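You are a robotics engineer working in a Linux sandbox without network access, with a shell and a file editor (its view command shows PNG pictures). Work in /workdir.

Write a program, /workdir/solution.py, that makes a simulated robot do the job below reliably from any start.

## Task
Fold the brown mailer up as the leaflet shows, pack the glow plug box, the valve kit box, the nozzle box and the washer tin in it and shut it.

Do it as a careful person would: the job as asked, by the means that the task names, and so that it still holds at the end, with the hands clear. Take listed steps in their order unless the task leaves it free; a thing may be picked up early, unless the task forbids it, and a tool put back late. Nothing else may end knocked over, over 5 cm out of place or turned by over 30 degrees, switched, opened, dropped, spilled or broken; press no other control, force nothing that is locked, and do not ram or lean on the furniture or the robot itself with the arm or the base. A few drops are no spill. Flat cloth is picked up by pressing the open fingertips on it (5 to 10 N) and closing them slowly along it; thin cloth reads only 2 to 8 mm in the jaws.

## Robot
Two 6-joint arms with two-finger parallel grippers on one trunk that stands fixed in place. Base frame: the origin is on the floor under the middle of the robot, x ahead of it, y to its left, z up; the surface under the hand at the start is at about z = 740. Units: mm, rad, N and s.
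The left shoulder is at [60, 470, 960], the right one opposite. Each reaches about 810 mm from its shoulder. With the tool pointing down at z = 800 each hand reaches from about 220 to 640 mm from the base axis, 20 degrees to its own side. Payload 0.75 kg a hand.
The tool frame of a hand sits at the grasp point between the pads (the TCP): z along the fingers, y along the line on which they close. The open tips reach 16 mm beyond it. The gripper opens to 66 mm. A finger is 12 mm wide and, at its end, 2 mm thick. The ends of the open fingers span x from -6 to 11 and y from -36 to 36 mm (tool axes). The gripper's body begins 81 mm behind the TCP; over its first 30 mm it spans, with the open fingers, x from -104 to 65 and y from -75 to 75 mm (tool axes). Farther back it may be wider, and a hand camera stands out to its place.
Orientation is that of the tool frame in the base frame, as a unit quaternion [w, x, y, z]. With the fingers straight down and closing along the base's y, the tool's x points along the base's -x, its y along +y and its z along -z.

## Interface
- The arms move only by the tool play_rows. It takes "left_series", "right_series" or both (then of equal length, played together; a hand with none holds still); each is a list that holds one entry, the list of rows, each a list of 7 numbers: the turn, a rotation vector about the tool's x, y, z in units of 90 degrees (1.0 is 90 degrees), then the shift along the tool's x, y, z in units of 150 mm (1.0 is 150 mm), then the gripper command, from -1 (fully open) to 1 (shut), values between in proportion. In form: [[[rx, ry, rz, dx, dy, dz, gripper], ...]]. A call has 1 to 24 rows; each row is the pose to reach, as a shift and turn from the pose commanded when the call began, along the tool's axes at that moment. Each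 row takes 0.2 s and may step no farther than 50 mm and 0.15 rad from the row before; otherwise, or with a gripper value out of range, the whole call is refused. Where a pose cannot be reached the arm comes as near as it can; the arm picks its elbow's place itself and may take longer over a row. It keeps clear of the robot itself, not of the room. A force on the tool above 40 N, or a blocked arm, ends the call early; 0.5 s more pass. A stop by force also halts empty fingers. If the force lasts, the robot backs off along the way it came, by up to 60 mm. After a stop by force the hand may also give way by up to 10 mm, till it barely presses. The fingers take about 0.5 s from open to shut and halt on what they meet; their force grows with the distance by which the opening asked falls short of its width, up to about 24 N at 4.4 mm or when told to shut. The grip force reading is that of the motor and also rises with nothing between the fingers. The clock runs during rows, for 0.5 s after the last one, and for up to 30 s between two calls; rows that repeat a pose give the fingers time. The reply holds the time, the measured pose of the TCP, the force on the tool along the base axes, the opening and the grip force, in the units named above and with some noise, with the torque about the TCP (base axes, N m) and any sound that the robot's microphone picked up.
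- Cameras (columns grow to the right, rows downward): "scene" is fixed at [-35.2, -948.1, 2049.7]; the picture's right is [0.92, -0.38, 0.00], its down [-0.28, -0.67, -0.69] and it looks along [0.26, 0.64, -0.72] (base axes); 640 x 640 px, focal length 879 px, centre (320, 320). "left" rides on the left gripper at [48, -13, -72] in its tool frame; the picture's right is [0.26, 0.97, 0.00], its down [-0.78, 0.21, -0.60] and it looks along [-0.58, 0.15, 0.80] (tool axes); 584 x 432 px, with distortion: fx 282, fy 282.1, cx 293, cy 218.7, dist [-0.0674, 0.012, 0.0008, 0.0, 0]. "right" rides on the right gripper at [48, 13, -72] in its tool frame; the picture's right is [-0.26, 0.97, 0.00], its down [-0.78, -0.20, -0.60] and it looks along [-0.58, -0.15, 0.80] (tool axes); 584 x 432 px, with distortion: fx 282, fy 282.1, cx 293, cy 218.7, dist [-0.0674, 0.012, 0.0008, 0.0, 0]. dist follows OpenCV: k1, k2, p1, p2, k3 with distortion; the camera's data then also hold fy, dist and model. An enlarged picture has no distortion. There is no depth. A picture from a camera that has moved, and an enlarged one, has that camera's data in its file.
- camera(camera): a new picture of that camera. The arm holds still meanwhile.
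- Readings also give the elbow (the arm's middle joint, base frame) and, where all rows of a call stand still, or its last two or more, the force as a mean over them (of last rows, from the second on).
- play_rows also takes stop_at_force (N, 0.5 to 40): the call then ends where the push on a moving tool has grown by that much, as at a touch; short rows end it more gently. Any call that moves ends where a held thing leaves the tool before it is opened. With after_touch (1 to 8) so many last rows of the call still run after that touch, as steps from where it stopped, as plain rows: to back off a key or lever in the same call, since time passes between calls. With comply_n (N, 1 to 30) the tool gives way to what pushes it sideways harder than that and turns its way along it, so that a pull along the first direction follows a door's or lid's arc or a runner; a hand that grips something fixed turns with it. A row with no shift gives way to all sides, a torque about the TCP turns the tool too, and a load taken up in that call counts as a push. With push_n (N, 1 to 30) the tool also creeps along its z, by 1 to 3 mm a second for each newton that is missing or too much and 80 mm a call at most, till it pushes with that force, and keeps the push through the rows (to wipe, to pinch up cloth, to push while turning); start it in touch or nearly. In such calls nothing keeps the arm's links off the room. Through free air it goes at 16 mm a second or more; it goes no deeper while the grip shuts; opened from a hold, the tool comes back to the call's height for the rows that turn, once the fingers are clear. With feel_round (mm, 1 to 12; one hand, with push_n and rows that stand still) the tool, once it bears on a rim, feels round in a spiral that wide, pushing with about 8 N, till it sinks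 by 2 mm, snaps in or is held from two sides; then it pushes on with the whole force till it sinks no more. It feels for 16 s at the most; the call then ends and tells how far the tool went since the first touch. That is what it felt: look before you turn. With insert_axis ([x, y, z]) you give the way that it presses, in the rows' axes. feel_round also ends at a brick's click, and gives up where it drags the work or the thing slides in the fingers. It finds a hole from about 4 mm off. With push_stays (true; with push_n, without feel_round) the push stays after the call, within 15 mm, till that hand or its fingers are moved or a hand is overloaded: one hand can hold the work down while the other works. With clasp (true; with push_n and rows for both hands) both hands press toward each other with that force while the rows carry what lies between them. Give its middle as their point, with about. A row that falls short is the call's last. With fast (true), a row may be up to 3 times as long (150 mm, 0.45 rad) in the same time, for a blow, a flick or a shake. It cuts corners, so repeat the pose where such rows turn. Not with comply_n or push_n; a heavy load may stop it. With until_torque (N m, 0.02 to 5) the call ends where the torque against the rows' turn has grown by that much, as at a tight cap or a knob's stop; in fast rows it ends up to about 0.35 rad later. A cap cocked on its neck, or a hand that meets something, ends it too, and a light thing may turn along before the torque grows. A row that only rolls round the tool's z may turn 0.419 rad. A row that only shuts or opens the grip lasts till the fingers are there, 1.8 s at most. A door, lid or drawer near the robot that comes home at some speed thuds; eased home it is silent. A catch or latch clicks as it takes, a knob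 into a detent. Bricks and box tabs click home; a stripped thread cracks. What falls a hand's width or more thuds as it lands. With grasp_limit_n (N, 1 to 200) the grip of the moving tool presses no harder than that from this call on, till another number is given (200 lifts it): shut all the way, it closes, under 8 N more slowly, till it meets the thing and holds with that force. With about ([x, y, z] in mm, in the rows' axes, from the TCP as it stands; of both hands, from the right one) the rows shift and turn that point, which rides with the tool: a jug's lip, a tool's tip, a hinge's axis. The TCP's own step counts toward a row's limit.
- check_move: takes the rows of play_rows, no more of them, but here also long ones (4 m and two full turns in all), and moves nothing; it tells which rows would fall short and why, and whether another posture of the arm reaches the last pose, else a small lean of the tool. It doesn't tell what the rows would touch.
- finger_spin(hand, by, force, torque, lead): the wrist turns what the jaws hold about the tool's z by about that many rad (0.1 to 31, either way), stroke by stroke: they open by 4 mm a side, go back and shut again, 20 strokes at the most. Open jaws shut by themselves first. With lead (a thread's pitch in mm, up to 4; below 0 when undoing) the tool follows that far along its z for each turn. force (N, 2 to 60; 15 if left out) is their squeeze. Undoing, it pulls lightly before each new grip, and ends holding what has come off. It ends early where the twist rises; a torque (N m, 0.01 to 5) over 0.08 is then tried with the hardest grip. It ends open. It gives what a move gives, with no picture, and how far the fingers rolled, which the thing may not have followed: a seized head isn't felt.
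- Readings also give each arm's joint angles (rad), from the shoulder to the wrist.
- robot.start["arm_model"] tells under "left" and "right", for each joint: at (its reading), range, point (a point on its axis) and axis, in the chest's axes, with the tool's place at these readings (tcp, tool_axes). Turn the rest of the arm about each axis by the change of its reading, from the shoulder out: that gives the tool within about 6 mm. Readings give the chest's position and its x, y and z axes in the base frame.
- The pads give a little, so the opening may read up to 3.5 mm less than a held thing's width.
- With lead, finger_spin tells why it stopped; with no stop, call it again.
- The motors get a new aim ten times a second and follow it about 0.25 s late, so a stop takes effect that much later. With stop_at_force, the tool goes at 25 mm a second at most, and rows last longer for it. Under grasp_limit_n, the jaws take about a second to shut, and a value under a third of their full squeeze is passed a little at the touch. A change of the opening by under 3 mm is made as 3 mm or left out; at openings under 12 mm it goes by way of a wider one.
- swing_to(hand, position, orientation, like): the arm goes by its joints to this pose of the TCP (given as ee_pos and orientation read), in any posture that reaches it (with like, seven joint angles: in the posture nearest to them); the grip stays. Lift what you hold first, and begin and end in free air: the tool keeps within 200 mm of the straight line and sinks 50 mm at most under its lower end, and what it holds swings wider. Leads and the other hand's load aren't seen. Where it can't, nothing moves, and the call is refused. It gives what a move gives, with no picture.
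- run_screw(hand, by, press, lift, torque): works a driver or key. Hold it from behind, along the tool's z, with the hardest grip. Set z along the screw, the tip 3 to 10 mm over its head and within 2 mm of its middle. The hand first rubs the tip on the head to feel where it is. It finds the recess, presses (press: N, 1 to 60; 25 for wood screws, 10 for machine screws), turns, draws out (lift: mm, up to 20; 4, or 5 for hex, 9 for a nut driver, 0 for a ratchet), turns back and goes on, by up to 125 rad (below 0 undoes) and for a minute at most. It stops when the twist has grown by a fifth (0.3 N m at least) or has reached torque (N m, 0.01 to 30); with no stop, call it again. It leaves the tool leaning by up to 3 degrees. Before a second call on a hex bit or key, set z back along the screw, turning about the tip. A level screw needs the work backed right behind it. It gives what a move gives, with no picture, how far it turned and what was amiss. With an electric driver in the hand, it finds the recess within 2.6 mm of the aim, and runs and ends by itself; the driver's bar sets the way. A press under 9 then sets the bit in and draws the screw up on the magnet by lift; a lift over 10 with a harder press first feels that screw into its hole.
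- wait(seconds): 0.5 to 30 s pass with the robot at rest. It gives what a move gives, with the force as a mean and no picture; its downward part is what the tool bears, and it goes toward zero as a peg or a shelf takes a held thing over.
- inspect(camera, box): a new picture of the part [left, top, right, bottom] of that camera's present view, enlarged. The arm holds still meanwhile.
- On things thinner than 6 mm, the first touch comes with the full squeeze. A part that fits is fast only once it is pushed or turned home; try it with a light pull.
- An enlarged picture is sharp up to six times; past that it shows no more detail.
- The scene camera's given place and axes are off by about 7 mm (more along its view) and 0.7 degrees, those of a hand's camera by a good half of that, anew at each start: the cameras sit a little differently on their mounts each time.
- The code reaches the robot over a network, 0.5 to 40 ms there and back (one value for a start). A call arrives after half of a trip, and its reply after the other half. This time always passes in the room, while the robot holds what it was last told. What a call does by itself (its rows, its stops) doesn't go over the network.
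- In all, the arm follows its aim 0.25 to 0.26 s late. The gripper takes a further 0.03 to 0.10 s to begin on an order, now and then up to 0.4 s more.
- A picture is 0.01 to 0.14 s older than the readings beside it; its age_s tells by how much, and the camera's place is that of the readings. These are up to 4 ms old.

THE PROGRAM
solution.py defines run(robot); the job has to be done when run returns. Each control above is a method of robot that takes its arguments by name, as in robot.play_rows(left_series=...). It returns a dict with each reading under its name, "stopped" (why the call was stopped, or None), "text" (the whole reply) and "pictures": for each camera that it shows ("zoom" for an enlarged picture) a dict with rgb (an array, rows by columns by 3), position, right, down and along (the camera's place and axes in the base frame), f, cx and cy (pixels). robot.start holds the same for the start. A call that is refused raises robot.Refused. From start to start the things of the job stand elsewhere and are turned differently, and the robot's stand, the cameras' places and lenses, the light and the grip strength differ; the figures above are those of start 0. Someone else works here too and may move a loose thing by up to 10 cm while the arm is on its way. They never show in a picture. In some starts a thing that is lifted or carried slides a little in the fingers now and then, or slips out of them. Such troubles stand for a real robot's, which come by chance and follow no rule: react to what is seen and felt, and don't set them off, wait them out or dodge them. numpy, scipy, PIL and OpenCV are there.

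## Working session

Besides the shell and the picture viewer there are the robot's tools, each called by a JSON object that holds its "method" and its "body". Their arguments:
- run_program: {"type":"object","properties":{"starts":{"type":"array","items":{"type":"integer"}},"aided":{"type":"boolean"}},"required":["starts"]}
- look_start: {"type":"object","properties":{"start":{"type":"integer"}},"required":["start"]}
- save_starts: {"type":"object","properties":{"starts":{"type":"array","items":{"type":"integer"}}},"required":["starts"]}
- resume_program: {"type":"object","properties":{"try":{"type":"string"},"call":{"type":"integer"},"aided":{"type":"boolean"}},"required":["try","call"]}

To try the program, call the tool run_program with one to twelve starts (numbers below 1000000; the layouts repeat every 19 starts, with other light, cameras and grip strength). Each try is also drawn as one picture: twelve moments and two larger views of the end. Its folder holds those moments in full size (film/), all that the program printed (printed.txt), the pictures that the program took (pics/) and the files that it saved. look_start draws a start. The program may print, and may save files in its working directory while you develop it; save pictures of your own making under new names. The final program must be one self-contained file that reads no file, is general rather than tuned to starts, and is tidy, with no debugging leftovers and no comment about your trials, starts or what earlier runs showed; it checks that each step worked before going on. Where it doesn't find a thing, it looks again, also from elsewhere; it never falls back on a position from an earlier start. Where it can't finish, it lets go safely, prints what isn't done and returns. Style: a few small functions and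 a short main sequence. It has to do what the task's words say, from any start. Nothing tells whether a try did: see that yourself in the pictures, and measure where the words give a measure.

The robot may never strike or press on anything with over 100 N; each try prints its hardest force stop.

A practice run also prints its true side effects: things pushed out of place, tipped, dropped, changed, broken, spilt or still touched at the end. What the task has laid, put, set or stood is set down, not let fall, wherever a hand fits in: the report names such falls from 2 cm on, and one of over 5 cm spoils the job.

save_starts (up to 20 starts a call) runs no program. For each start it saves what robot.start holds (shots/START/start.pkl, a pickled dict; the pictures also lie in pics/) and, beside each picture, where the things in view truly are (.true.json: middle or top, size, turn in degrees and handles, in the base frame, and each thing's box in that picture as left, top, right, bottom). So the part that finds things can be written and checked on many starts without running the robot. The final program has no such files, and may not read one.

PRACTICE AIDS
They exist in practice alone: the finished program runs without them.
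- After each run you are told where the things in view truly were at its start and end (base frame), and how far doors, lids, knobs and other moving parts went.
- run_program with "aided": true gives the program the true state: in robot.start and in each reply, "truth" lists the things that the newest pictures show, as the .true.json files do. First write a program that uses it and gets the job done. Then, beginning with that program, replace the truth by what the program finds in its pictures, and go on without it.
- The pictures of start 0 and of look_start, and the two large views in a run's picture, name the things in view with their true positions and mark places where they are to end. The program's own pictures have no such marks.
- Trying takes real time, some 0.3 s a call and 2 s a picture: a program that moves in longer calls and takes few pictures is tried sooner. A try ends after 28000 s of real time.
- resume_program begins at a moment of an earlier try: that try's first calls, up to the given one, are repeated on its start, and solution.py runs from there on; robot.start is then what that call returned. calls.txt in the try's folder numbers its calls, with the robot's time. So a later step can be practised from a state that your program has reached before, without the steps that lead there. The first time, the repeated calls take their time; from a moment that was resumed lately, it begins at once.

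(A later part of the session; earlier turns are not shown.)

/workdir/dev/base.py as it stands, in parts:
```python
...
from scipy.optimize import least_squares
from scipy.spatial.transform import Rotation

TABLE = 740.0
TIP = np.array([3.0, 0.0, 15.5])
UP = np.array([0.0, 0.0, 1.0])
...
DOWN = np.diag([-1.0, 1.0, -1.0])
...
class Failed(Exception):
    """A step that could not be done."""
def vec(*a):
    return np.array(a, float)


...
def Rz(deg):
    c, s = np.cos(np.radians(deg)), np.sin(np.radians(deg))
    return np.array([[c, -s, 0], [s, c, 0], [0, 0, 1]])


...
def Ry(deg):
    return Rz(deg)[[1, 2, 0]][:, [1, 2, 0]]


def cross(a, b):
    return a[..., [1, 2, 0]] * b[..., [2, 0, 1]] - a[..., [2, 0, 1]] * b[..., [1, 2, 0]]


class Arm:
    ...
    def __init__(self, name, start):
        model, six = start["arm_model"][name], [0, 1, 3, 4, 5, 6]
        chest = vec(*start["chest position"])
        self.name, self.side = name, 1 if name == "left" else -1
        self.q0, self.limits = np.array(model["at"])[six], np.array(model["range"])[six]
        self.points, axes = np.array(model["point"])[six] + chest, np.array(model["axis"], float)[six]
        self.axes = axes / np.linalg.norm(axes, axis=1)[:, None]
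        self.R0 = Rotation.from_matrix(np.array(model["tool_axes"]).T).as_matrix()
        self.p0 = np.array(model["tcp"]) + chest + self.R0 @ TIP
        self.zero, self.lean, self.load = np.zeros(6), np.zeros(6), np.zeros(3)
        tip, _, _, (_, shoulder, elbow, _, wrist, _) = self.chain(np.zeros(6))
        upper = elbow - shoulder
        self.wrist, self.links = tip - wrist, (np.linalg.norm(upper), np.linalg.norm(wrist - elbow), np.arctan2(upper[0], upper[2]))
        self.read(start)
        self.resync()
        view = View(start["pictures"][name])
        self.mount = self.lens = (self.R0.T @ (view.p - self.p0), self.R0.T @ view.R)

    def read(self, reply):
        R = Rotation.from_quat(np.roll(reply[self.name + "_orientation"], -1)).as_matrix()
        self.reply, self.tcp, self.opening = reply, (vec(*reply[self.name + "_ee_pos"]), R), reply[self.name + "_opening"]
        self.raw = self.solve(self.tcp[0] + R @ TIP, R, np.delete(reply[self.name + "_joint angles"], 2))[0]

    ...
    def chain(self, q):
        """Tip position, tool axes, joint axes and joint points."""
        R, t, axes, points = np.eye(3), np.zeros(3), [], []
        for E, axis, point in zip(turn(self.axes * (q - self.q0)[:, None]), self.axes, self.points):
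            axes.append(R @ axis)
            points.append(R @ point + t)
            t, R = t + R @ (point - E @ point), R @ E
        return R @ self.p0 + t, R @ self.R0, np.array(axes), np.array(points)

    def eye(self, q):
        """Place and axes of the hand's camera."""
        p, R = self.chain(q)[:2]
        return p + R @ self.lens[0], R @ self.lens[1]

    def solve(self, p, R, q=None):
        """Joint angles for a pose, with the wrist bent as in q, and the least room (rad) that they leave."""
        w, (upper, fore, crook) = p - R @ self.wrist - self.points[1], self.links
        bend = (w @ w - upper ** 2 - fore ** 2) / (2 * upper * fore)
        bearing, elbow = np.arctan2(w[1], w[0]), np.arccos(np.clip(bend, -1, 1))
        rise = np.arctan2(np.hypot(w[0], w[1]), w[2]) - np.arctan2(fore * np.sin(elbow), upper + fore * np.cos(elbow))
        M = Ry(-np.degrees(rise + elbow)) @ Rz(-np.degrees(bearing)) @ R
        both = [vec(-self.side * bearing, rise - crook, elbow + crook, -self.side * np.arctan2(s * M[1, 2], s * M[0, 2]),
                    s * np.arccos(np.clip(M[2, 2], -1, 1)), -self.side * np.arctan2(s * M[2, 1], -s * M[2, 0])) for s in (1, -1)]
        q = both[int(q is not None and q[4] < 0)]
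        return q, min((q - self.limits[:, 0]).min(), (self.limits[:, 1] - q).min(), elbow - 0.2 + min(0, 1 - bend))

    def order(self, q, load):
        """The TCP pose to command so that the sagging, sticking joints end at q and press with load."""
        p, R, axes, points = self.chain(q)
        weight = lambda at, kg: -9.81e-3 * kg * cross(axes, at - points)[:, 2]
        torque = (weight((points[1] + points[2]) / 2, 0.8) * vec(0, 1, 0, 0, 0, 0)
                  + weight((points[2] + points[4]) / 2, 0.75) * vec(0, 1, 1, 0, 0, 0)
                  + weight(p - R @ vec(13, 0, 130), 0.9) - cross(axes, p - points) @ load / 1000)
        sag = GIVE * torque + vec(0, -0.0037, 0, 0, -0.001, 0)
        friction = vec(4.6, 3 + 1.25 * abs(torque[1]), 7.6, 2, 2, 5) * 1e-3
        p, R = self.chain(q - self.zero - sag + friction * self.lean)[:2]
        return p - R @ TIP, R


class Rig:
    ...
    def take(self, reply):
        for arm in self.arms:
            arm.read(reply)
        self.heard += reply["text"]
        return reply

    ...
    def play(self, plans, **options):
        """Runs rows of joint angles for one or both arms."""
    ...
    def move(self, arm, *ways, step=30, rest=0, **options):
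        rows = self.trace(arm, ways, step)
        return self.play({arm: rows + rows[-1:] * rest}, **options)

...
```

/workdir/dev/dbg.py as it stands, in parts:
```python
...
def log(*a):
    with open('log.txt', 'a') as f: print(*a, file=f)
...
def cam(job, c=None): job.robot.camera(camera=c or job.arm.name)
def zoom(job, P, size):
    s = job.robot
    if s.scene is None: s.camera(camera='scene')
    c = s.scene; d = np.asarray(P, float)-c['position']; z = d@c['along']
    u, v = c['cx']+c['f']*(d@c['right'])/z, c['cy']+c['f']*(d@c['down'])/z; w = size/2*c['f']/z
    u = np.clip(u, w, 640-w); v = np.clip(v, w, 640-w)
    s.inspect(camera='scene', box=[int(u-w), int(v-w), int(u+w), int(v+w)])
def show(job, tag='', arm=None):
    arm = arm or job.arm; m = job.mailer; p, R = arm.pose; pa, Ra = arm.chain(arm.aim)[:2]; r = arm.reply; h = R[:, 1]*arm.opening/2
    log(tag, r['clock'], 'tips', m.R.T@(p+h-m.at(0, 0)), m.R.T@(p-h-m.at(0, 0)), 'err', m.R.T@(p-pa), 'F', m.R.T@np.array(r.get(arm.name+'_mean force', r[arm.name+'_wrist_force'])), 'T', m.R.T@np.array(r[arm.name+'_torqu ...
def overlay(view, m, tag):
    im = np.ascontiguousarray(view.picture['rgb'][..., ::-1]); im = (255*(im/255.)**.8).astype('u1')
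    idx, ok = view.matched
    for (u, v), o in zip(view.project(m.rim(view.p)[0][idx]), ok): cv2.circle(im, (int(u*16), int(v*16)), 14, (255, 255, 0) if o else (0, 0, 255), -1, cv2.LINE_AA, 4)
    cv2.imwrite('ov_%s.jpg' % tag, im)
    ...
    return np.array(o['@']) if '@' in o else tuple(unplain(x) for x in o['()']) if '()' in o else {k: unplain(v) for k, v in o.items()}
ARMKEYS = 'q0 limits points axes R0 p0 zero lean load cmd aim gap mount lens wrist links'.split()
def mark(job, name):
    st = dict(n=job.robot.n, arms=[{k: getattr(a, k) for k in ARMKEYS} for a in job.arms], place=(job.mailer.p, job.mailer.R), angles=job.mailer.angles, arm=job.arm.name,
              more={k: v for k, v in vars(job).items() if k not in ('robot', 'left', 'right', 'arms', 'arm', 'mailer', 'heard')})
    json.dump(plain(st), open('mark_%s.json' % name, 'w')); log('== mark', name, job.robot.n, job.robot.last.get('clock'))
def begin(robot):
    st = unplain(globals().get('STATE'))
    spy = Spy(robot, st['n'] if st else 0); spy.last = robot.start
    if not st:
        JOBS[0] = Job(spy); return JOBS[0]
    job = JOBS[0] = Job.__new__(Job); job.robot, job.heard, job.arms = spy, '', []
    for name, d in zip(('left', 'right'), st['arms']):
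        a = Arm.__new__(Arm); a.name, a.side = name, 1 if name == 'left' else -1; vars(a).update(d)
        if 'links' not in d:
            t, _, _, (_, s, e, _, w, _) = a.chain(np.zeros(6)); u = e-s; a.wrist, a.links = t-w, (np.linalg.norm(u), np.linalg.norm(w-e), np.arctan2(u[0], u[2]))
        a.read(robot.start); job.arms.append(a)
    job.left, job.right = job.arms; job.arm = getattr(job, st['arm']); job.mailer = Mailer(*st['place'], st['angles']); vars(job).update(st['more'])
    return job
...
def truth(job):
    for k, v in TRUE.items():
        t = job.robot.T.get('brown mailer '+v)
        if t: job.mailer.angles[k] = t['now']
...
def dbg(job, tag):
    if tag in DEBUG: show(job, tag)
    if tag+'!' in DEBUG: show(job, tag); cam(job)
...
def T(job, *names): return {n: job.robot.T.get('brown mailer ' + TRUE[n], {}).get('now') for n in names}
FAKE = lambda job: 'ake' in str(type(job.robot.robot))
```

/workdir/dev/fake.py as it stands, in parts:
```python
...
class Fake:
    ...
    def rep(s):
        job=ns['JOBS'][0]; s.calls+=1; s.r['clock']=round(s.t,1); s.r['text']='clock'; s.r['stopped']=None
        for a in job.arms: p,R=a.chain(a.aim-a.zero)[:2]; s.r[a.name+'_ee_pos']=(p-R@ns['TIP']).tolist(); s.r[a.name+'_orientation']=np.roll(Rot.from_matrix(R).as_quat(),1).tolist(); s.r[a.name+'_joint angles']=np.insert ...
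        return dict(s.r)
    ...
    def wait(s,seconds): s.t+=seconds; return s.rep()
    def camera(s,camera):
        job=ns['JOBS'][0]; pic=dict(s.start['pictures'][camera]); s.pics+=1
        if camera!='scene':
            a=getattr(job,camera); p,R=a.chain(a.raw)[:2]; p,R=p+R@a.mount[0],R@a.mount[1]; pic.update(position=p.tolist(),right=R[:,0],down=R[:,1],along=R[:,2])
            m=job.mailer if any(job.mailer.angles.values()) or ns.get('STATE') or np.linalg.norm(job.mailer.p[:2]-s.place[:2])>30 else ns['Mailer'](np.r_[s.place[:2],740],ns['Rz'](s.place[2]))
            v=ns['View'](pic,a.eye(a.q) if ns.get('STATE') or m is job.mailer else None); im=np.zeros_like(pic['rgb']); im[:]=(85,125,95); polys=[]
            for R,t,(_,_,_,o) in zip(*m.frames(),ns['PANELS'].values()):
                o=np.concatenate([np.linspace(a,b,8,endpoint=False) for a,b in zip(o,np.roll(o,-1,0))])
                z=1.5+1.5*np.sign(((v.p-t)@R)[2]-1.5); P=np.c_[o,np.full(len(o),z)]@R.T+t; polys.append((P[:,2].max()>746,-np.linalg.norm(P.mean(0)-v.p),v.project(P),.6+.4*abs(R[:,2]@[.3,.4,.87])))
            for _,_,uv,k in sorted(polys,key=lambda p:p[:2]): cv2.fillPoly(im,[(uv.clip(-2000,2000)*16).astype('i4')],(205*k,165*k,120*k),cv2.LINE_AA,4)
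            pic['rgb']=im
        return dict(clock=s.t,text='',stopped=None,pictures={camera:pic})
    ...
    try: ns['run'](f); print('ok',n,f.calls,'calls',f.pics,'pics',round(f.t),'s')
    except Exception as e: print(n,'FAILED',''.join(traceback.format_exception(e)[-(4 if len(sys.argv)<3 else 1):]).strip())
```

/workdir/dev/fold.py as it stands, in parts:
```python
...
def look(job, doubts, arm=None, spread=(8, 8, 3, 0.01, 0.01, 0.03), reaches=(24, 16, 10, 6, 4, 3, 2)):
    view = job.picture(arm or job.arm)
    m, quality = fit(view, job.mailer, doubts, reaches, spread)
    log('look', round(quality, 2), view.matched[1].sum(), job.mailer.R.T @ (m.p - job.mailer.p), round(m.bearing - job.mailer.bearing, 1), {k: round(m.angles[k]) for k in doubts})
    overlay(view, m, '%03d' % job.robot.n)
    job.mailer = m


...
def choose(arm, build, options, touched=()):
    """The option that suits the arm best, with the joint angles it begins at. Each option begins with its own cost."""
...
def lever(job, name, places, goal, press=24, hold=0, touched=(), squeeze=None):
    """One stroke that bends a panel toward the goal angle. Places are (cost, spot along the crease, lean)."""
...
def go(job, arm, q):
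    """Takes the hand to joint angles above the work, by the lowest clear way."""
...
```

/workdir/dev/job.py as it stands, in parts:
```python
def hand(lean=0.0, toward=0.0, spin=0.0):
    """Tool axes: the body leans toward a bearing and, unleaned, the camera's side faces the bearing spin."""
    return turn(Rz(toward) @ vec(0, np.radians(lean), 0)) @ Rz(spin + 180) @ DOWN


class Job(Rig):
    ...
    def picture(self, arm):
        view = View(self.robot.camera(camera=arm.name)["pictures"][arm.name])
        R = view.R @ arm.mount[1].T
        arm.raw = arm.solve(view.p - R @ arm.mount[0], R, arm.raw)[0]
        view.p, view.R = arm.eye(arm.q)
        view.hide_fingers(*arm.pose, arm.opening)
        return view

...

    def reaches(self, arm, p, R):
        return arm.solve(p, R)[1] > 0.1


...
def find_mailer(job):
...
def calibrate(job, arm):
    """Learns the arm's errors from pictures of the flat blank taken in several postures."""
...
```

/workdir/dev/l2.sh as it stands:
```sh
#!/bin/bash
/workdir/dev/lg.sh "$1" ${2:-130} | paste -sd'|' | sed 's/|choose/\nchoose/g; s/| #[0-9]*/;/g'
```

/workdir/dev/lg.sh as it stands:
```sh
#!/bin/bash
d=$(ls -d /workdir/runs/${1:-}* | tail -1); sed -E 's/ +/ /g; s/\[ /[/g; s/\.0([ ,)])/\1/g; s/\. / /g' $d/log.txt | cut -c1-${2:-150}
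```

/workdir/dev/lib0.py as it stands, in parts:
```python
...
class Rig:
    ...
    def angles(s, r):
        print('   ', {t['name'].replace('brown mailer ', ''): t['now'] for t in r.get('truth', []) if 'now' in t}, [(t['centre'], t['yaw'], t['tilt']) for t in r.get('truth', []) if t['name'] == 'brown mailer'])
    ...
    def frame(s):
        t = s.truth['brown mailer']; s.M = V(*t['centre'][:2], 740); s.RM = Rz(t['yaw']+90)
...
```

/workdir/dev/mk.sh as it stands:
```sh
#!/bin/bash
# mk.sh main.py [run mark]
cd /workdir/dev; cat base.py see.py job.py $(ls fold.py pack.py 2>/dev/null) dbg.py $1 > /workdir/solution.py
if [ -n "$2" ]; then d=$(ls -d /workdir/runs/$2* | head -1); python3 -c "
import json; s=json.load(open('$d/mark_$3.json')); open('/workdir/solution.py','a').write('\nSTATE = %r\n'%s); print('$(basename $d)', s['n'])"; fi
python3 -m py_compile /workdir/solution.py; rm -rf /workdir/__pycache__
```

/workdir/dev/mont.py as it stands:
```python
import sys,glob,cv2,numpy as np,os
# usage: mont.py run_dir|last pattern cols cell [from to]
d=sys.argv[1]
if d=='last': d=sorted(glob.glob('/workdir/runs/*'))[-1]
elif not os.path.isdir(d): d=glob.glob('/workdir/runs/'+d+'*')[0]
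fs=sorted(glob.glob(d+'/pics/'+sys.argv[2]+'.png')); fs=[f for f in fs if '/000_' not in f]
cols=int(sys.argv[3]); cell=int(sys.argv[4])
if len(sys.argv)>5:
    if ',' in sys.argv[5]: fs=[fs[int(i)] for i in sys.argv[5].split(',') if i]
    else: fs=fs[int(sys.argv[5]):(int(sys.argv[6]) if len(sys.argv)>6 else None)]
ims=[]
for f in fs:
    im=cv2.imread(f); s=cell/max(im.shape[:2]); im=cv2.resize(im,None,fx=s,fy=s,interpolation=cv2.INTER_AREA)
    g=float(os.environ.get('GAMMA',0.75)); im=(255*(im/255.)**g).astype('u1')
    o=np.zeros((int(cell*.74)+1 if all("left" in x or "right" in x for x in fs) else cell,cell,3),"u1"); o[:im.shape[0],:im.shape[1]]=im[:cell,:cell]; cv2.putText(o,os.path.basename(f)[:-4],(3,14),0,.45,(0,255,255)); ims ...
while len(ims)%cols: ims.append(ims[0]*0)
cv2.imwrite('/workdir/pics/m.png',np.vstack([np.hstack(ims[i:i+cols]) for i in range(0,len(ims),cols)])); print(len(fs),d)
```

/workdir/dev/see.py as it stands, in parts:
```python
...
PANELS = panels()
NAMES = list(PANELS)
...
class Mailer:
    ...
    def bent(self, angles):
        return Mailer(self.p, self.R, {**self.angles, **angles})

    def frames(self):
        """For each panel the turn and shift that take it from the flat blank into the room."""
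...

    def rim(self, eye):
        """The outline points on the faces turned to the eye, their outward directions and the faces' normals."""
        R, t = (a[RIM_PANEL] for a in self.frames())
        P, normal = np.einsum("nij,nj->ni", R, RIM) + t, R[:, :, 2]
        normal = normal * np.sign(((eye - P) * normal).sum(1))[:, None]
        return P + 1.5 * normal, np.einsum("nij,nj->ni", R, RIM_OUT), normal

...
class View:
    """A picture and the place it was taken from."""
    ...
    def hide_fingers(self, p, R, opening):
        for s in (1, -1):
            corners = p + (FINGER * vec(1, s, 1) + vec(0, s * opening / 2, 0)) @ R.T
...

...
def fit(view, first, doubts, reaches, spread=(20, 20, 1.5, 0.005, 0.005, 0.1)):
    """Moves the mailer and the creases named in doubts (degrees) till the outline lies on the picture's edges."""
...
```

```bash
cd /workdir/dev; python3 - <<'E'
s=open('see.py').read()
s=s.replace('''    def rim(self, eye):''','''    def frame(self, name):
        """A panel's point on its crease and its axes: away from the crease, along it, and out of the inner face."""
        parent, at, way, _ = PANELS[name]
        R, t = (a[NAMES.index(name)] for a in self.frames())
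        return R @ at + t, R @ np.c_[way, cross(UP, way), UP]

    def rim(self, eye):''')
open('see.py','w').write(s)
s=open('fold.py').read()
s+='''

def bearing_to(arm, p):
    d = arm.points[1] - p
    return np.degrees(np.arctan2(d[1], d[0]))


def hold(job, p, force=18):
    """The helping hand presses its open fingertips on a flat part."""
    def build(lean, turn):
        toward = bearing_to(arm, p) + turn
        R = hand(lean, toward, toward)
        return [(p + UP * (up + 5 * np.sin(np.radians(lean))), R, 60) for up in (90, 6, 0)], [job.mailer] * 3

    arm = job.right
    option, like = choose(arm, build, [(abs(lean - 35) / 40 + abs(turn) / 60, lean, turn) for lean in range(20, 53, 4) for turn in (-20, 0, 20)])
    ways = build(*option)[0]
    go(job, arm, like)
    job.move(arm, ways[1])
    job.move(arm, ways[2], (*ways[2], -force * UP), step=4, rest=1)


def let_go(job, arm):
    p, R = arm.chain(arm.aim)[:2]
    job.move(arm, (p, R, None, np.zeros(3)), (p + 3 * UP,), (p + 10 * UP,), (p + 90 * UP,))


def twist(job, name, grips, states, touched=()):
    """Grips a panel by its faces and takes the creases through the states. Grips are (cost, u, v, slant in the panel's plane)."""
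    def pose(angles, u, v, slant, flip, gap=0, out=0):
        p, R = job.mailer.bent(angles).frame(name)
        axes = R @ Rz(slant) @ Ry(-90) @ Rz(90 * flip)
        return p + R @ vec(u, v, 0) - out * axes[:, 2], axes, gap

    def build(*grip):
        return [pose(states[0], *grip, 30, 70)] + [pose(s, *grip) for s in states], [job.mailer] + [job.mailer.bent(s) for s in states]

    arm = job.arm
    grip, like = choose(arm, build, [(*g, flip) for g in grips for flip in (1, -1)], [name, *touched])
    go(job, arm, like)
    look(job, {})
    job.move(arm, pose(states[0], *grip, 30, 50), pose(states[0], *grip, 30), step=12)
    job.move(arm, pose(states[0], *grip), rest=3, grasp_limit_n=200); log('gripped', arm.opening)
    for s in states[1:]:
        job.move(arm, pose(s, *grip), step=8); log(s, T(job, *s))
    job.take(job.robot.wait(seconds=3)); dbg(job, 'peak'); zoom(job, job.mailer.at(30, 30, 40), 450)
    return lambda *a: pose(a[0], *grip, *a[1:])
'''
open('fold.py','w').write(s)
E
cat > m1.py <<'E'
def run(robot):
    job = begin(robot)
    find_mailer(job); log(job.mailer.p)
    calibrate(job, job.right); job.right_mailer = job.mailer.p; calibrate(job, job.left); job.right_mailer = job.right_mailer - job.mailer.p; mark(job, 'cal')
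    for name, places, goal, rests in (('front', [(0, s, 0) for s in (-40, 40)], 100, (26, 50)), ('back earL', [(0, 7, 0)], 125, (26, 55))):
        for rest in rests:
            lever(job, name, places, goal); cam(job); truth(job)
            if FAKE(job): job.mailer.angles[name] = rest
        mark(job, name[:4])
E
./mk.sh m1.py; python3 fake.py 0; cut -c1-150 /tmp/fk/log.txt | grep -v cal
```

```text
ok 0 58 calls 23 pics 106 s
[366.4 213.9 740. ]
choose 0.43 [40, 0, 1, 50]
look 0.98 65 [-0.3 -0.5 -0.6] -0.1 {}
heights [-1.4  1.6] -2.2060126713101824
[28.  23.5 62.4] 58.429710124140854 0.1
[56.  49.9 60.3] 56.271306733872834 0.1
choose 0.66 [40, 0, -1, 44]
look 0.99 82 [-0.3  1.9  0. ] 0.1 {}
[62.  30.  54.5] 50.47141590782924 0.1
[100.   44.   35.2] 33.169284259571455 0.1
== mark fron 57 70.39999999999999
choose 0.29 [7, 0, -1, 50]
look 1.0 89 [ 0.6  0.2 -0.5] 0.1 {}
heights [-1.4  1.6] -2.164639585737344
[28.  20.6 62. ] 58.014057671965375 0.1
[60.  47.8 57.6] 53.64817690589248 0.1
choose 1.01 [7, 0, -1, 38]
look 0.99 105 [ 0.6  0.2 -0.4] 0.1 {}
[70.  32.6 51.2] 47.2445915380182 0.1
[118.   38.   17.2] 15.2054504438641 0.1
== mark back 81 106.09999999999998
```

{"method": "run_program", "body": {"starts": [0], "aided": true}}

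```text
start 0: the program ran to its end; ended at 112 s after 80 calls; force stops 1, the hardest at 40 N; side effects: none; picture: runs/040_start0/film.png
truly, at the start (base frame, mm): brown mailer middle [368.0, 226.0, 741.0], turned -86.0 degrees; glow plug box middle [544.0, -130.0, 762.0], turned -83.0 degrees; brown mailer inside top [372.0, 227.0, 743.0], turned -86.0 degrees; valve kit box middle [478.0, -105.0, 761.0], turned -83.0 degrees; nozzle box middle [362.0, -106.0, 762.0], turned -89.0 degrees; washer tin middle [418.0, -182.0, 761.0], turned -86.0 degrees; spares board middle [452.0, -137.0, 746.0], turned -86.0 degrees; blue cloth middle [396.0, -345.0, 758.0], its own corners [[513.0, -305.0, 751.0], [476.0, -386.0, 741.0], [299.0, -335.0, 741.0], [396.0, -254.0, 748.0]], 26% lying open; brown mailer right front ear middle [294.0, 108.0, 741.0], turned to -0.0 degrees (shut 90.0, open 0.0); brown mailer right outer wall middle [376.0, 104.0, 741.0], turned to -0.0 degrees (shut 90.0, open 0.0); brown mailer right wall top middle [378.0, 72.0, 741.0], turned to 0.0 degrees (shut 90.0, open 0.0); brown mailer front wall middle [285.0, 221.0, 741.0], turned to 0.0 degrees (shut 90.0, open 0.0); brown mailer right inner wall middle [380.0, 40.0, 741.0], turned to 0.0 degrees (shut 90.0, open 0.0); brown mailer right back ear middle [456.0, 118.0, 741.0], turned to 0.0 degrees (shut 90.0, open 0.0); brown mailer back wall middle [451.0, 232.0, 741.0], turned to -0.0 degrees (shut 90.0, open 0.0); brown mailer left front ear middle [279.0, 335.0, 741.0], turned to -0.0 degrees (shut 90.0, open 0.0)
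truly, at the end (base frame, mm): brown mailer middle [376.0, 210.0, 742.0], turned -85.0 degrees; glow plug box middle [544.0, -130.0, 762.0], turned -83.0 degrees; brown mailer inside top [380.0, 210.0, 743.0], turned -85.0 degrees; valve kit box middle [478.0, -105.0, 761.0], turned -83.0 degrees; nozzle box middle [362.0, -106.0, 762.0], turned -89.0 degrees; washer tin middle [418.0, -182.0, 761.0], turned -86.0 degrees; brown mailer left back ear middle [448.0, 322.0, 759.0], turned to 46.5 degrees (shut 90.0, open 0.0); brown mailer left outer wall middle [366.0, 332.0, 742.0], turned to 0.1 degrees (shut 90.0, open 0.0); brown mailer left lid wing middle [532.0, 326.0, 742.0], turned to 0.2 degrees (shut 90.0, open 0.0); brown mailer left wall top middle [363.0, 364.0, 742.0], turned to -0.0 degrees (shut 90.0, open 0.0); brown mailer left inner wall middle [360.0, 396.0, 742.0], turned to -0.0 degrees (shut 90.0, open 0.0); brown mailer back wall middle [459.0, 217.0, 741.0], turned to -0.0 degrees (shut 90.0, open 0.0); brown mailer lid middle [540.0, 223.0, 742.0], turned to 0.0 degrees (shut 90.0, open 0.0); brown mailer left front ear middle [292.0, 317.0, 760.0], turned to 0.0 degrees (shut 90.0, open 0.0); brown mailer front wall middle [301.0, 204.0, 761.0], turned to 43.3 degrees (shut 90.0, open 0.0); brown mailer tuck flap middle [617.0, 230.0, 742.0], turned to 0.0 degrees (shut 90.0, open 0.0)
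truly, parts that move: brown mailer right front ear turns from 90 (shut) to 0 (open) degrees: -0 at the start, -0 to -0 on the way, 0 at the end; brown mailer right outer wall turns from 90 (shut) to 0 (open) degrees: -0 at the start, -0 to 0.1 on the way, 0.1 at the end; brown mailer right wall top turns from 90 (shut) to 0 (open) degrees: 0 at the start, 0 to 0 on the way, -0 at the end; brown mailer front wall turns from 90 (shut) to 0 (open) degrees: 0 at the start, 0 to 76.1 on the way, 43.3 at the end; brown mailer right inner wall turns from 90 (shut) to 0 (open) degrees: 0 at the start, 0 to 0 on the way, -0 at the end; brown mailer right back ear turns from 90 (shut) to 0 (open) degrees: 0 at the start, 0 to 0.2 on the way, 0.2 at the end; brown mailer back wall turns from 90 (shut) to 0 (open) degrees: -0 at the start, -0 to -0 on the way, -0 at the end; brown mailer left front ear turns from 90 (shut) to 0 (open) degrees: -0 at the start, -0 to -0 on the way, 0 at the end
```

```bash
cd /workdir/dev; ./l2.sh
```

```text
 #1 x=368 y=226 z=741 yaw=4|[366.2 214.5 740 ]|cal 0.91 [378.3 235.2 740 ] 2.1 0.1 [4.1 12 -1.8 -7.9 -20.1 -3.2]|cal 0.92 [379.3 232.8 740 ] 3.8 3 [-3.3 42.4 -68.3 19.7 16.4 -60 ]|cal 0.86 [376 231.9 740 ] 3.1 2.3 [-2.5 22 -34.5 10 -0.4 -46.4]|cal 0.91 [376 232.6 740 ] 3.4 2.5 [-1.9 24.3 -38.8 10.7 0.4 -51.3]|cal 0.9 [374.9 230 740 ] 3.5 3.2 [-3.3 16.2 -26.4 12.6 -3 -58.1]|cal 0.95 [375.1 229.5 740 ] 3.6 3.4 [-4.1 14.6 -24.5 13.4 -3.8 -61.5]|cal 0.91 [374.9 228.9 740 ] 3.7 3.6 [-5 12.5 -21.4 14.1 -4.7 -64.2]|cal 0.85 [357 226 740.] 3.5 0.1 [-5.4 0.7 22.9 -4.1 42.8 -34.1]|cal 0.93 [350.9 229.2 740 ] 4.3 4.7 [-8.4 5.3 4.4 12.1 71.7 -46 ]|cal 0.88 [356.6 222.9 740 ] 3.5 3.1 [3.6 13.5 -14 11.2 67.3 -46.4]|cal 0.93 [356.1 224.1 740 ] 3.2 3 [3 8.3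 -7.5 13.2 62.9 -51.4]|cal 0.9 [356.5 224.3 740 ] 3.4 4.2 [2.3 8.2 -8.1 13.6 62.6 -50.9]|cal 0.89 [356.8 225.2 740 ] 3.5 4.2 [0.7 8 -7.3 13 60.9 -50.5]|cal 0.94 [356.2 224.3 740 ] 3.3 3.9 [2.2 7.4 -5.9 13.7 58.6 -52.7]|== mark cal 33 40.0
choose 2.09 [40, 0, 1, 50]|look 0.97 64 [-0.1 1.6 0.2] -0.2 {}|heights [-1.5 1.3] -1.9250215112374738; FW=28|[28 23.5 62.4] 61.6 7.3; FW=55|[56 49.9 60.3] 58.3 6.7; FW=24
choose 1.36 [40, 0, 1, 50]|look 0.99 67 [-0.5 0.8 0.3] -0.1 {}; FW=59|[60.1 30.3 55.2] 54.1 4.1; FW=76|[100 50 39.1] 47.9 14.2; FW=44 x=372 y=229|== mark fron 56 None
choose 0.25 [7, 0, -1, 50]|look 0.9 79 [5 -2.6 -0.8] 0.8 {}|heights [-1.4 1.3] -1.9650709829825823; LBE=29|[28 20.6 62 ] 61.2 5.2; LBE=61|[60 47.8 57.6] 53.8 3.7; LBE=20 y=217
choose 1 [7, 0, -1, 38]|look 0.96 95 [0.2 -10.9 -1 ] -0 {}; LBE=68|[68.1 37.2 52.9] 50.5 2.0| TXT 77 108 ['stopped in row 13 (left hand): the force on the tool passed its limit at 40 N (the readings are from after the stop); LBE=63 x=377 y=205|[120.1 38 14 ] 40.3 7.9; LBE=46 y=210|== mark back 80 None
```

```bash
cd /workdir/dev; cp fold.py old_fold.py; cat > plan.py <<'E'


def block(near, far, step):
    """Points on a tapered block given by two rectangles (z, x from, x to, y from, y to)."""
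    points = []
    for f in np.linspace(0, 1, int(abs(far[0] - near[0]) / step) + 2):
        z, x0, x1, y0, y1 = vec(*near) * (1 - f) + vec(*far) * f
        xs, ys = (np.linspace(a, b, int((b - a) / step) + 2) for a, b in ((x0, x1), (y0, y1)))
        points += [(x, y, z) for x in xs for y in ys if (f in (0, 1)) + (x in (x0, x1)) + (y in (y0, y1)) > 1]
    return np.array(points)


JAW = np.vstack([block((0, -5, 5, 0, 2.4), (-62, -28, 20, 5, 27), 4.5), block((-68, -30, 25, 5, 27), (-88, -22, 17, 5, 27), 12)])
BODY = np.vstack([block((z0, *span), (z1, *span), 16) for z0, z1, *span in (
    (-88, -115, -22, 17, -75, 75), (-87, -108, 30, 61, -25, 25), (-113, -265, -40, 25, -30, 30), (-112, -153, -115, -50, -24, 24))])
HANDS = np.array([hand(lean, toward, spin) for lean in (0, 14, 28, 40, 50, 62, 75) for toward in range(0, 360 if lean else 1, 20 if lean > 20 else 45)
                  for spin in range(0, 360, 15)])


def jaws(gap):
    return np.vstack([(JAW + vec(0, gap / 2, 0)) * (1, s, 1) for s in (1, -1)])


def placed(points, p, R):
    return np.asarray(p)[..., None, :] + points @ np.swapaxes(R, -1, -2)


def off_panel(name, R, t, P):
    """How far points lie beyond a panel's outline, and how far inward of its middle plane."""
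    outline, L = PANELS[name][3], ((P - t) @ R).astype("f4")
    side = np.roll(outline, -1, 0) - outline
    out = side[:, ::-1] * (1, -1) / np.linalg.norm(side, axis=1)[:, None]
    return np.max([L[..., 0] * x + L[..., 1] * y - d for (x, y), d in zip(out.tolist(), (outline * out).sum(1).tolist())], 0), L[..., 2] - 1.5


def crowding(job, arm, p, R, gap, mailer, touched=(), berth=5):
    """A cost for each pose that grows as the hand nears the room's things, the other hand and panels it is not to touch."""
    body, fingers = placed(BODY, p, R), placed(jaws(gap), p, R)
    other = job.right if arm is job.left else job.left
    rival = cKDTree(placed(np.vstack([BODY, jaws(other.opening)[::4]]), *other.pose))
    clear = [(job.headroom(body).min(-1) - 4) / 18, job.headroom(fingers).min(-1) / berth + 1.2 * (berth < 6),
             rival.query(np.concatenate([body[..., ::3, :], fingers[..., ::12, :]], -2), distance_upper_bound=45)[0].min(-1) / 30 - 0.5]
    for name, E, t in zip(NAMES, *mailer.frames()):
        if E[2, 2] < 0.99 or (E @ PANELS[name][1] + t)[2] > TABLE + 12:
            for P, room in [(body, max(18, berth))] + [(fingers, berth)] * (name not in touched):
                beyond, inward = off_panel(name, E, t, P)
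                clear.append((np.hypot(beyond.clip(0), inward).min(-1) - room / 3) / room * 1.5)
    return 4 * (1 - np.min(clear, 0).clip(-1, 1)) ** 2


def strain(q, room):
    """A cost that grows as the arm nears the limits of its joints or a straight wrist."""
    return np.inf if room < 0.08 or abs(q[4]) < 0.2 else max(0.2 * (q[4] < 0), 1 - room / 0.5, 1 - abs(q[4]) / 0.7)


def choose(job, arm, build, options, touched=()):
    """The option that suits the arm best, with the joint angles it begins at. Each option begins with its own cost."""
    best = (6, None, None)
    for (own, *option), bend in product(sorted(options), (1, -1)):
        if own >= best[0]:
            break
        ways, mailers = build(*option)
        solved = [arm.solve(p, R, np.full(6, bend)) for p, R, *_ in ways]
        cost = own + max(strain(*s) for s in solved) + 9 * (np.abs(np.diff([q for q, _ in solved], axis=0)) > 1.3).any()
        if cost < best[0] and (cost := cost + max(crowding(job, arm, *w[:3], m, touched) for w, m in zip(ways, mailers))) < best[0]:
            best = (cost, option, solved[0][0])
    log('choose', round(best[0], 2), best[1])
    if best[1] is None:
        raise Failed(f"the {arm.name} hand has no way to get there")
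    return best[1:]


def thread(job, arm, stages, touched=()):
    """Picks one pose from each stage (positions, axes, own costs, opening, mailer), so that the arm passes easily through them all."""
    total, before, picks = np.zeros(1), None, []
    for p, R, own, gap, mailer in stages:
        index = np.flatnonzero(own < 3)
        found = [(k, q, own[k] + strain(q, room)) for k in index for bend in (1, -1) for q, room in [arm.solve(p[k], R[k], np.full(6, bend))]]
        found = [f for f in found if f[2] < 4]
        if not found:
            raise Failed(f"the {arm.name} hand cannot reach {np.round(p[0])}")
        index, q, cost = map(np.array, zip(*found))
        cost += crowding(job, arm, p[index], R[index], gap, mailer, touched)
        step = np.zeros((len(q), 1)) if before is None else cdist(q, before, "sqeuclidean")
        step = total + 0.4 * step + 0.3 * step ** 2
        picks.append((index, step.argmin(1), q, cost))
        total, before = cost + step.min(1), q
    k, chosen = total.argmin(), []
    for index, back, q, cost in picks[::-1]:
        chosen.insert(0, (index[k], q[k], cost[k]))
        k = back[k]
    log('thread', round(total.min(), 2), [round(float(c[2]), 1) for c in chosen])
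    return [c[0] for c in chosen], chosen[0][1]


def go(job, arm, q):
    """Takes the hand to joint angles above the work, by the lowest clear way."""
    def path(a, b, step):
        n = int(np.abs(b - a) @ vec(18, 18, 13, 8, 8, 8) / step) + 1
        return [a + (b - a) * k / n for k in range(1, n + 1)]

    def crowded(lift):
        raised = [arm.aim - lift, q - lift]
        p, R = map(np.array, zip(*[arm.chain(a)[:2] for a in path(arm.aim, raised[0], 1) + path(*raised, 1.5) + path(raised[1], q, 1)]))
        return crowding(job, arm, p, R, arm.gap, job.mailer, (), 25).sum() + lift[1]

    lift = min((vec(0, a, -a * b, 0, 0, 0) for a, b in ((0, 0), (0.12, 0), (0.25, 0), (0.4, 0), (0.3, 0.5), (0.55, 0.5))), key=crowded)
    rows = lambda a, b: [(x, arm.gap, np.zeros(3)) for x in path(a, b, 1)]
    log('go', lift[1:3], round(crowded(lift), 1))
    job.play({arm: rows(arm.aim, arm.aim - lift) + rows(arm.aim - lift, q - lift) + rows(q - lift, q) + rows(q, q)})
E
cat > fold.py <<'E'


def look(job, doubts, arm=None, spread=(8, 8, 3, 0.01, 0.01, 0.03), reaches=(24, 16, 10, 6, 4, 3, 2)):
    view = job.picture(arm or job.arm)
    m, quality = fit(view, job.mailer, doubts, reaches, spread)
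    log('look', round(quality, 2), view.matched[1].sum(), job.mailer.R.T @ (m.p - job.mailer.p), round(m.bearing - job.mailer.bearing, 1), {k: round(m.angles[k]) for k in doubts})
    overlay(view, m, '%03d' % job.robot.n)
    job.mailer = m


def lever(job, name, spots):
    """With one fingertip pressed down behind the crease and the other at the panel's edge, the hand rolls and raises the panel."""
    def pose(spot, flip, roll, gap, up=0, press=0, squeeze=0):
        p, R = job.mailer.bent({name: 0}).frame(name)
        return (p + R @ (vec(-back, spot, 1.5 + up) + Ry(-roll) @ vec(gap / 2, 0, 0)), R @ Ry(-roll) @ Rz(90 * flip) @ DOWN,
                gap - squeeze, -press * UP)

    def build(spot, flip, most):
        return ([pose(spot, flip, 0, 66, 60)] + [pose(spot, flip, most * k / 2, gap) for k in range(3)],
                [job.mailer.bent({name: start + most * k / 2}) for k in (0, 0, 1, 2)])

    arm, start, level = job.arm, job.mailer.angles[name], 0
    _, at, way, outline = PANELS[name]
    span = ((outline - at[:2]) @ way[:2]).max() * np.cos(np.radians(start)) + start / 40
    back = min(12, 63.5 - span - start / 12)
    gap = back + span
    (*place, most), like = choose(job, arm, build, [((50 - m) / 10, s, f, m) for s in spots for f in (1, -1) for m in (50, 44, 38)], [name])
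    go(job, arm, arm.solve(*pose(*place, -2, 66, 25 + start)[:2], like)[0])
    look(job, {})
    job.move(arm, pose(*place, 1, 66, 6))
    if start < 4:
        heights = []
        for roll, end, up in ((-7, 1, 5), (2, -1, 0)):
            job.move(arm, pose(*place, roll, 66, up + 5), pose(*place, roll, 66, up), pose(*place, roll, 66, up, 9), step=4, rest=1)
            (p, R), (crease, axes) = arm.pose, job.mailer.frame(name)
            heights.append((p + R[:, 1] * np.sign(R[:, 1] @ axes[:, 0]) * end * 33 - crease) @ axes[:, 2])
        level = np.degrees((heights[0] - heights[1]) / 64) + 0.5
    job.move(arm, pose(*place, level + 1, 66), pose(*place, level, 66, 0, 24), step=4, rest=1)
    job.move(arm, pose(*place, level, gap, 0, 24, 5), step=2, rest=2, grasp_limit_n=8)
    job.move(arm, *[pose(*place, roll, gap, 0, 24, 5) for roll in np.linspace(0, most, 13)[1:]], step=8, rest=2)
    job.move(arm, pose(*place, most / 2, gap, 0, 12), pose(*place, most / 2, 66, 0, 6), rest=1, step=10, grasp_limit_n=200)
    job.move(arm, pose(*place, most / 4, 66), pose(*place, 0, 66, 8), pose(*place, 0, 66, 62))


def hold(job, p, force=18):
    """The helping hand presses its open fingertips on a flat part."""
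    def build(lean, turn):
        toward = np.degrees(np.arctan2(*(arm.points[1] - p)[1::-1])) + turn
        return [(p + UP * (up + 5 * np.sin(np.radians(lean))), hand(lean, toward, toward), 60) for up in (90, 6, 0)], [job.mailer] * 3

    arm = job.right
    option, like = choose(job, arm, build, [(abs(lean - 35) / 40 + abs(turn) / 60, lean, turn) for lean in range(20, 53, 4) for turn in (-20, 0, 20)])
    ways = build(*option)[0]
    go(job, arm, like)
    job.move(arm, ways[1])
    job.move(arm, ways[2], (*ways[2], -force * UP), step=4, rest=1)


def let_go(job, arm):
    p, R = arm.chain(arm.aim)[:2]
    job.move(arm, (p, R, None, np.zeros(3)), (p + 3 * UP,), (p + 10 * UP,), (p + 90 * UP,))


def twist(job, name, grips, states, touched=()):
    """Grips a panel by its faces and takes the creases through the states. Grips are (cost, u, v, slant in the panel's plane)."""
    def pose(angles, u, v, slant, flip, gap=0, out=0):
        p, R = job.mailer.bent(angles).frame(name)
        axes = R @ Rz(slant) @ Ry(-90) @ Rz(90 * flip)
        return p + R @ vec(u, v, 0) - out * axes[:, 2], axes, gap

    def build(*grip):
        return [pose(states[0], *grip, 30, 70)] + [pose(s, *grip) for s in states], [job.mailer] + [job.mailer.bent(s) for s in states]

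    arm = job.arm
    grip, like = choose(job, arm, build, [(*g, flip) for g in grips for flip in (1, -1)], [name, *touched])
    go(job, arm, like)
    look(job, {})
    job.move(arm, pose(states[0], *grip, 30, 50), pose(states[0], *grip, 30), step=12)
    job.move(arm, pose(states[0], *grip), rest=3, grasp_limit_n=200); log('gripped', arm.opening)
    for s in states[1:]:
        job.move(arm, pose(s, *grip), step=8, rest=12 * (s is states[-2])); log(s, arm.opening)
        if s is states[-2]: zoom(job, job.mailer.at(30, 30, 40), 450)
    job.move(arm, pose(states[-1], *grip, 20), rest=2)
    job.move(arm, pose(states[-1], *grip, 20, 70))
    job.mailer = job.mailer.bent(states[-1])
E
python3 - <<'E'
s=open('/workdir/dev/job.py').read()
s=s.replace('''    def reaches(self, arm, p, R):
        return arm.solve(p, R)[1] > 0.1
''','''    def headroom(self, P):
        """How far points lie above the table and what stands on it, or clear of the robot's stand."""
        L = (P - self.home[0]) @ self.home[1]
        z = P[..., 2] - TABLE
        return np.min([z, np.maximum(P[..., 0] - 195, z - 95), np.maximum(228 - L[..., 1], z - 45), np.maximum(255 - L[..., 1], z - 105),
                       np.maximum(L[..., 1] + 228, z - 12), np.maximum(L[..., 1] + 250, z - 34), np.maximum(310 + z / 3 - L[..., 0], z - 300)], 0)
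''')
open('/workdir/dev/job.py','w').write(s)
s=open('/workdir/dev/base.py').read()
s=s.replace("from scipy.spatial.transform","from scipy.spatial import cKDTree\nfrom scipy.spatial.distance import cdist\nfrom scipy.spatial.transform",1)
open('/workdir/dev/base.py','w').write(s)
E
sed -i 's/job.py \$(ls/job.py plan.py $(ls/' mk.sh
cat > m5.py <<'E'
def run(robot):
    job = begin(robot); L, Rt = job.arms
    job.home = (vec(356, 224, 740), Rz(3.3)); Rt.points -= job.right_mailer; Rt.p0 -= job.right_mailer
    job.mailer.p = job.mailer.p + vec(4, -7, 0)
    hold(job, job.mailer.at(0, -185, 3)); show(job, 'hold', Rt)
    e = 'back earL'
    twist(job, e, [(abs(s + 37) / 20, 18, 0, s) for s in (-30, -35, -40, -45)], [{'back': a, e: b} for a, b in ((0, 56), (20, 48), (40, 30), (60, 8), (80, 0), (100, 0), (115, 0), (128, 0), (68, 10))], ['back', 'wingL'])
    cam(job); mark(job, 'tw'); zoom(job, job.mailer.at(30, 30, 40), 450)
E
echo
```

```text
(no output)
```

```bash
cd /workdir/dev; cat > m5.py <<'E'
def run(robot):
    job = begin(robot); L, Rt = job.arms
    job.home = (job.mailer.p, job.mailer.R); Rt.points -= job.right_mailer; Rt.p0 -= job.right_mailer
    for name, spots in (('front', (-40, 40)), ('back earL', (7,))):
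        for rest in (25, 42):
            lever(job, name, spots); cam(job); truth(job)
            if FAKE(job): job.mailer.angles[name] = rest
    look(job, {}); mark(job, 'lev')
    hold(job, job.mailer.at(0, -185, 3)); show(job, 'hold', Rt)
    e = 'back earL'
    twist(job, e, [(abs(s + 37) / 20, 18, 0, s) for s in (-30, -35, -40, -45)], [{'back': a, e: b} for a, b in ((0, 54), (20, 48), (40, 30), (60, 8), (80, 0), (100, 0), (115, 0), (128, 0), (68, 10))], ['back', 'wingL'])
    cam(job); mark(job, 'tw'); zoom(job, job.mailer.at(30, 30, 40), 450)
E
python3 - <<'E'
s=open('/workdir/dev/base.py').read()
s=s.replace('''self.zero, self.lean, self.load = np.zeros(6), np.zeros(6), np.zeros(3)''','''self.zero, self.offset, self.lean, self.load = np.zeros(6), np.zeros(3), np.zeros(6), np.zeros(3)''')
s=s.replace('''return R @ self.p0 + t, R @ self.R0, np.array(axes), np.array(points)''','''return R @ self.p0 + t + self.offset, R @ self.R0, np.array(axes), np.array(points) + self.offset''')
s=s.replace('''p - R @ self.wrist - self.points[1], self.links''','''p - R @ self.wrist - self.points[1] - self.offset, self.links''')
s=s.replace('''self.raw = self.solve(self.tcp[0] + R @ TIP, R,''','''self.raw = self.solve(self.tcp[0] + R @ TIP + self.offset, R,''')
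s=s.replace('''return p - R @ TIP, R''','''return p - R @ TIP - self.offset, R''')
open('/workdir/dev/base.py','w').write(s)
s=open('/workdir/dev/job.py').read()
s=s.replace("arm.solve(view.p - R @ arm.mount[0], R, arm.raw)","arm.solve(view.p - R @ arm.mount[0] + arm.offset, R, arm.raw)")
open('/workdir/dev/job.py','w').write(s)
s=open('/workdir/dev/dbg.py').read()
s=s.replace("ARMKEYS = 'q0","ARMKEYS = 'offset q0").replace("vars(a).update(d)\n","a.offset = np.zeros(3); vars(a).update(d)\n")
open('/workdir/dev/dbg.py','w').write(s)
s=open('/workdir/dev/fake.py').read()
s=s.replace("p,R=a.chain(a.aim-a.zero)[:2];","p,R=a.chain(a.aim-a.zero)[:2]; p=p-a.offset;").replace("p,R=p+R@a.mount[0],R@a.mount[1]","p,R=p-a.offset+R@a.mount[0],R@a.mount[1]")
open('/workdir/dev/fake.py','w').write(s)
E
sed -i 's/Rt.points -= job.right_mailer; Rt.p0 -= job.right_mailer/Rt.offset = -job.right_mailer/' m5.py
./mk.sh m5.py 040 cal; time python3 fake.py 0; cut -c1-150 /tmp/fk/log.txt | grep -v "^{"
```

```text
040_start0 33
0 FAILED File "/workdir/solution.py", line 823, in run
    twist(job, e, [(abs(s + 37) / 20, 18, 0, s) for s in (-30, -35, -40, -45)], [{'back': a, e: b} for a, b in ((0, 54), (20, 48), (40, 30), (60, 8), (80, 0), (100, 0), (115, 0), (128, 0), (68, 10))], ['back', 'wingL'])
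    ~~~~~^^^^^^^^^^^^^^^^^^^^^^^^^^^^^^^^^^^^^^^^^^^^^^^^^^^^^^^^^^^^^^^^^^^^^^^^^^^^^^^^^^^^^^^^^^^^^^^^^^^^^^^^^^^^^^^^^^^^^^^^^^^^^^^^^^^^^^^^^^^^^^^^^^^^^^^^^^^^^^^^^^^^^^^^^^^^^^^^^^^^^^^^^^^^^^^^^^^^^^^^^^^^^^^^^^
  File "/workdir/solution.py", line 714, in twist
    grip, like = choose(job, arm, build, [(*g, flip) for g in grips for flip in (1, -1)], [name, *touched])
                 ~~~~~~^^^^^^^^^^^^^^^^^^^^^^^^^^^^^^^^^^^^^^^^^^^^^^^^^^^^^^^^^^^^^^^^^^^^^^^^^^^^^^^^^^^^
  File "/workdir/solution.py", line 598, in choose
    raise Failed(f"the {arm.name} hand has no way to get there")
Failed: the left hand has no way to get there
choose 2.85 [40, 1, 50]
go [ 0.1 -0. ] 0.5
look 0.97 67 [-0.2 -0.9  0.1] -0.0 {}
choose 1.82 [40, 1, 50]
go [0. 0.] 0.2
look 1.0 69 [-0.1 -0.7  0.3] -0.1 {}
choose 0.28 [7, -1, 50]
go [ 0.1 -0. ] 0.1
look 0.99 87 [ 0.6  0.2 -0.5] 0.1 {}
choose 0.3 [7, -1, 50]
go [0. 0.] 0.0
look 0.99 101 [ 0.5  0.5 -1.1] 0.0 {}
look 0.99 110 [ 0.6  0.4 -0.7] 0.1 {}
== mark lev 77 72.90000000000002
choose 0.62 [24, 0]
go [0. 0.] 0.0
hold 88.6 tips [ -24.6 -167.9    5.4] [  24.7 -202.1    4.6] err [-0.  0.  0.] F [ 0.2 -1.  -0.1] T [-0.1  0.4  0.1] op 60.0 0.0
choose 6 None
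real	0m1.435s
user	0m1.427s
sys	0m0.106s
```

```bash
cd /workdir/dev; python3 - <<'E'
s=open('plan.py').read()
s=s.replace("    return 4 * (1 - np.min(clear","    CLEAR[:] = clear\n    return 4 * (1 - np.min(clear")
s=s.replace("    if best[1] is None:\n","    if best[0] > 2: explain(job, arm, build, [best[1]] if best[1] else [o[1:] for o in sorted(options)[:2]], touched)\n    if best[1] is None:\n")
open('plan.py','w').write(s)
open('dbg.py','a').write('''CLEAR = []
def why(job, arm, w, m, touched):
    c = crowding(job, arm, *w[:3], m, touched); names = ['room', 'floor', 'rival']
    for name, E, t in zip(NAMES, *m.frames()):
        if E[2, 2] < 0.99 or (E @ PANELS[name][1] + t)[2] > TABLE + 12: names += [name] + [name + '/f'] * (name not in touched)
    return '%s=%.1f' % (names[np.argmin(CLEAR)], c) if c > .3 else ''
def explain(job, arm, build, options, touched):
    for o in options:
        ways, ms = build(*o); out = []
        for w, m in zip(ways, ms):
            q, room = arm.solve(*w[:2]); s = strain(q, room); out.append(('%.1f%s' % (s, q) if s > .9 else '') + why(job, arm, w, m, touched))
        log('  why', o, out)
''')
s=open('fake.py').read()
s=s.replace("''.join(traceback.format_exception(e)[-(4 if len(sys.argv)<3 else 1):]).strip()","repr(e),[(f.name,f.lineno) for f in traceback.extract_tb(e.__traceback__)[1:]]")
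open('fake.py','w').write(s)
E
cat > fk.sh <<'E'
#!/bin/bash
cd /workdir/dev; python3 fake.py ${1:-0}; sed -E 's/ +/ /g; s/\[ /[/g' /tmp/fk/log.txt | grep -Ev "^(\{|look|go|cal)" | cut -c1-${2:-260}
E
chmod +x fk.sh; ./mk.sh m5.py 040 cal; ./fk.sh 0 500
```

```text
040_start0 33
0 FAILED Failed('the left hand has no way to get there') [('run', 837), ('twist', 716), ('choose', 600)]
choose 2.85 [40, 1, 50]
 why [40, 1, 50] ['', 'room=2.6', '', '']
choose 1.82 [40, 1, 50]
choose 0.28 [7, -1, 50]
choose 0.3 [7, -1, 50]
== mark lev 77 72.90000000000002
choose 0.62 [24, 0]
hold 88.6 tips [-24.6 -167.9 5.4] [24.7 -202.1 4.6] err [-0. 0. 0.] F [0.2 -1. -0.1] T [-0.1 0.4 0.1] op 60.0 0.0
choose 6 None
 why (18, 0, -35, -1) ['room=4.9', 'room=2.1', 'room=0.9', 'room=16.0', 'room=16.0', 'room=16.0', 'room=16.0', 'room=16.0', 'room=16.0', 'room=16.0']
 why (18, 0, -35, 1) ['room=6.0', 'room=1.7', 'room=1.0', 'room=3.6', 'room=13.6', 'room=7.7', 'inf[-0.1 0.6 2.2 1.4 1. -3. ]room=7.7', 'room=13.7', 'room=16.0', 'room=9.1']
```

```bash
cd /workdir/dev; ls ../runs/040_start0/pics | head -50 | tr '\n' ' '; cat ../runs/040_start0/pics/002*.json | head -c 600; cat > off.py <<'E'
# offline: the program's parts with the state of a mark, and a run's pictures as views
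import glob, json, pickle, os, sys
D='/workdir/dev/'
exec(''.join(open(D+f).read() for f in ('base.py','see.py','job.py','plan.py','fold.py','pack.py','dbg.py') if os.path.exists(D+f)))
log=print
def load(run, name):
    d=sorted(glob.glob('/workdir/runs/'+run+'*'))[0]; globals()['STATE']=json.load(open(f'{d}/mark_{name}.json'))
    class R: start=pickle.load(open('/workdir/shots/0/start.pkl','rb')); Refused=Exception
    job=begin(R); job.dir=d
    for a in job.arms: a.raw=a.aim-a.zero; a.opening=a.gap
    return job
def shot(job, f, opening=66):
    pic=json.load(open(f[:-4]+'.json')); pic['rgb']=cv2.imread(f)[...,::-1]; view=View(pic)
    if 'left' in f or 'right' in f:
        arm=job.left if 'left' in f else job.right; R=view.R@arm.mount[1].T
        q=arm.solve(view.p-R@arm.mount[0]+arm.offset,R)[0]+arm.zero; view.p,view.R=arm.eye(q); view.hide_fingers(*arm.chain(q)[:2],opening)
    return view
def files(job, pat='*'): return [f for f in sorted(glob.glob(job.dir+'/pics/'+pat+'.png')) if '/000_' not in f]
E
python3 mont.py last '*t' 5 300 0 14
```

```text
000_left.json 000_left.png 000_right.json 000_right.png 000_scene.json 000_scene.png 003_scene.json 003_scene.png 005_right.json 005_right.png 007_right.json 007_right.png 010_right.json 010_right.png 012_right.json 012_right.png 014_right.json 014_right.png 017_right.json 017_right.png 019_right.json 019_right.png 023_left.json 023_left.png 025_left.json 025_left.png 028_left.json 028_left.png 030_left.json 030_left.png 032_left.json 032_left.png 035_left.json 035_left.png 037_left.json 037_left.png 042_left.json 042_left.png 055_left.json 055_left.png 057_left.json 057_left.png 067_left.json 067_left.png 072_left.json 072_left.png 085_left.json 085_left.png 087_left.json 087_left.png 14 /workdir/runs/040_start0cat: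 '../runs/040_start0/pics/002*.json': No such file or directory
```

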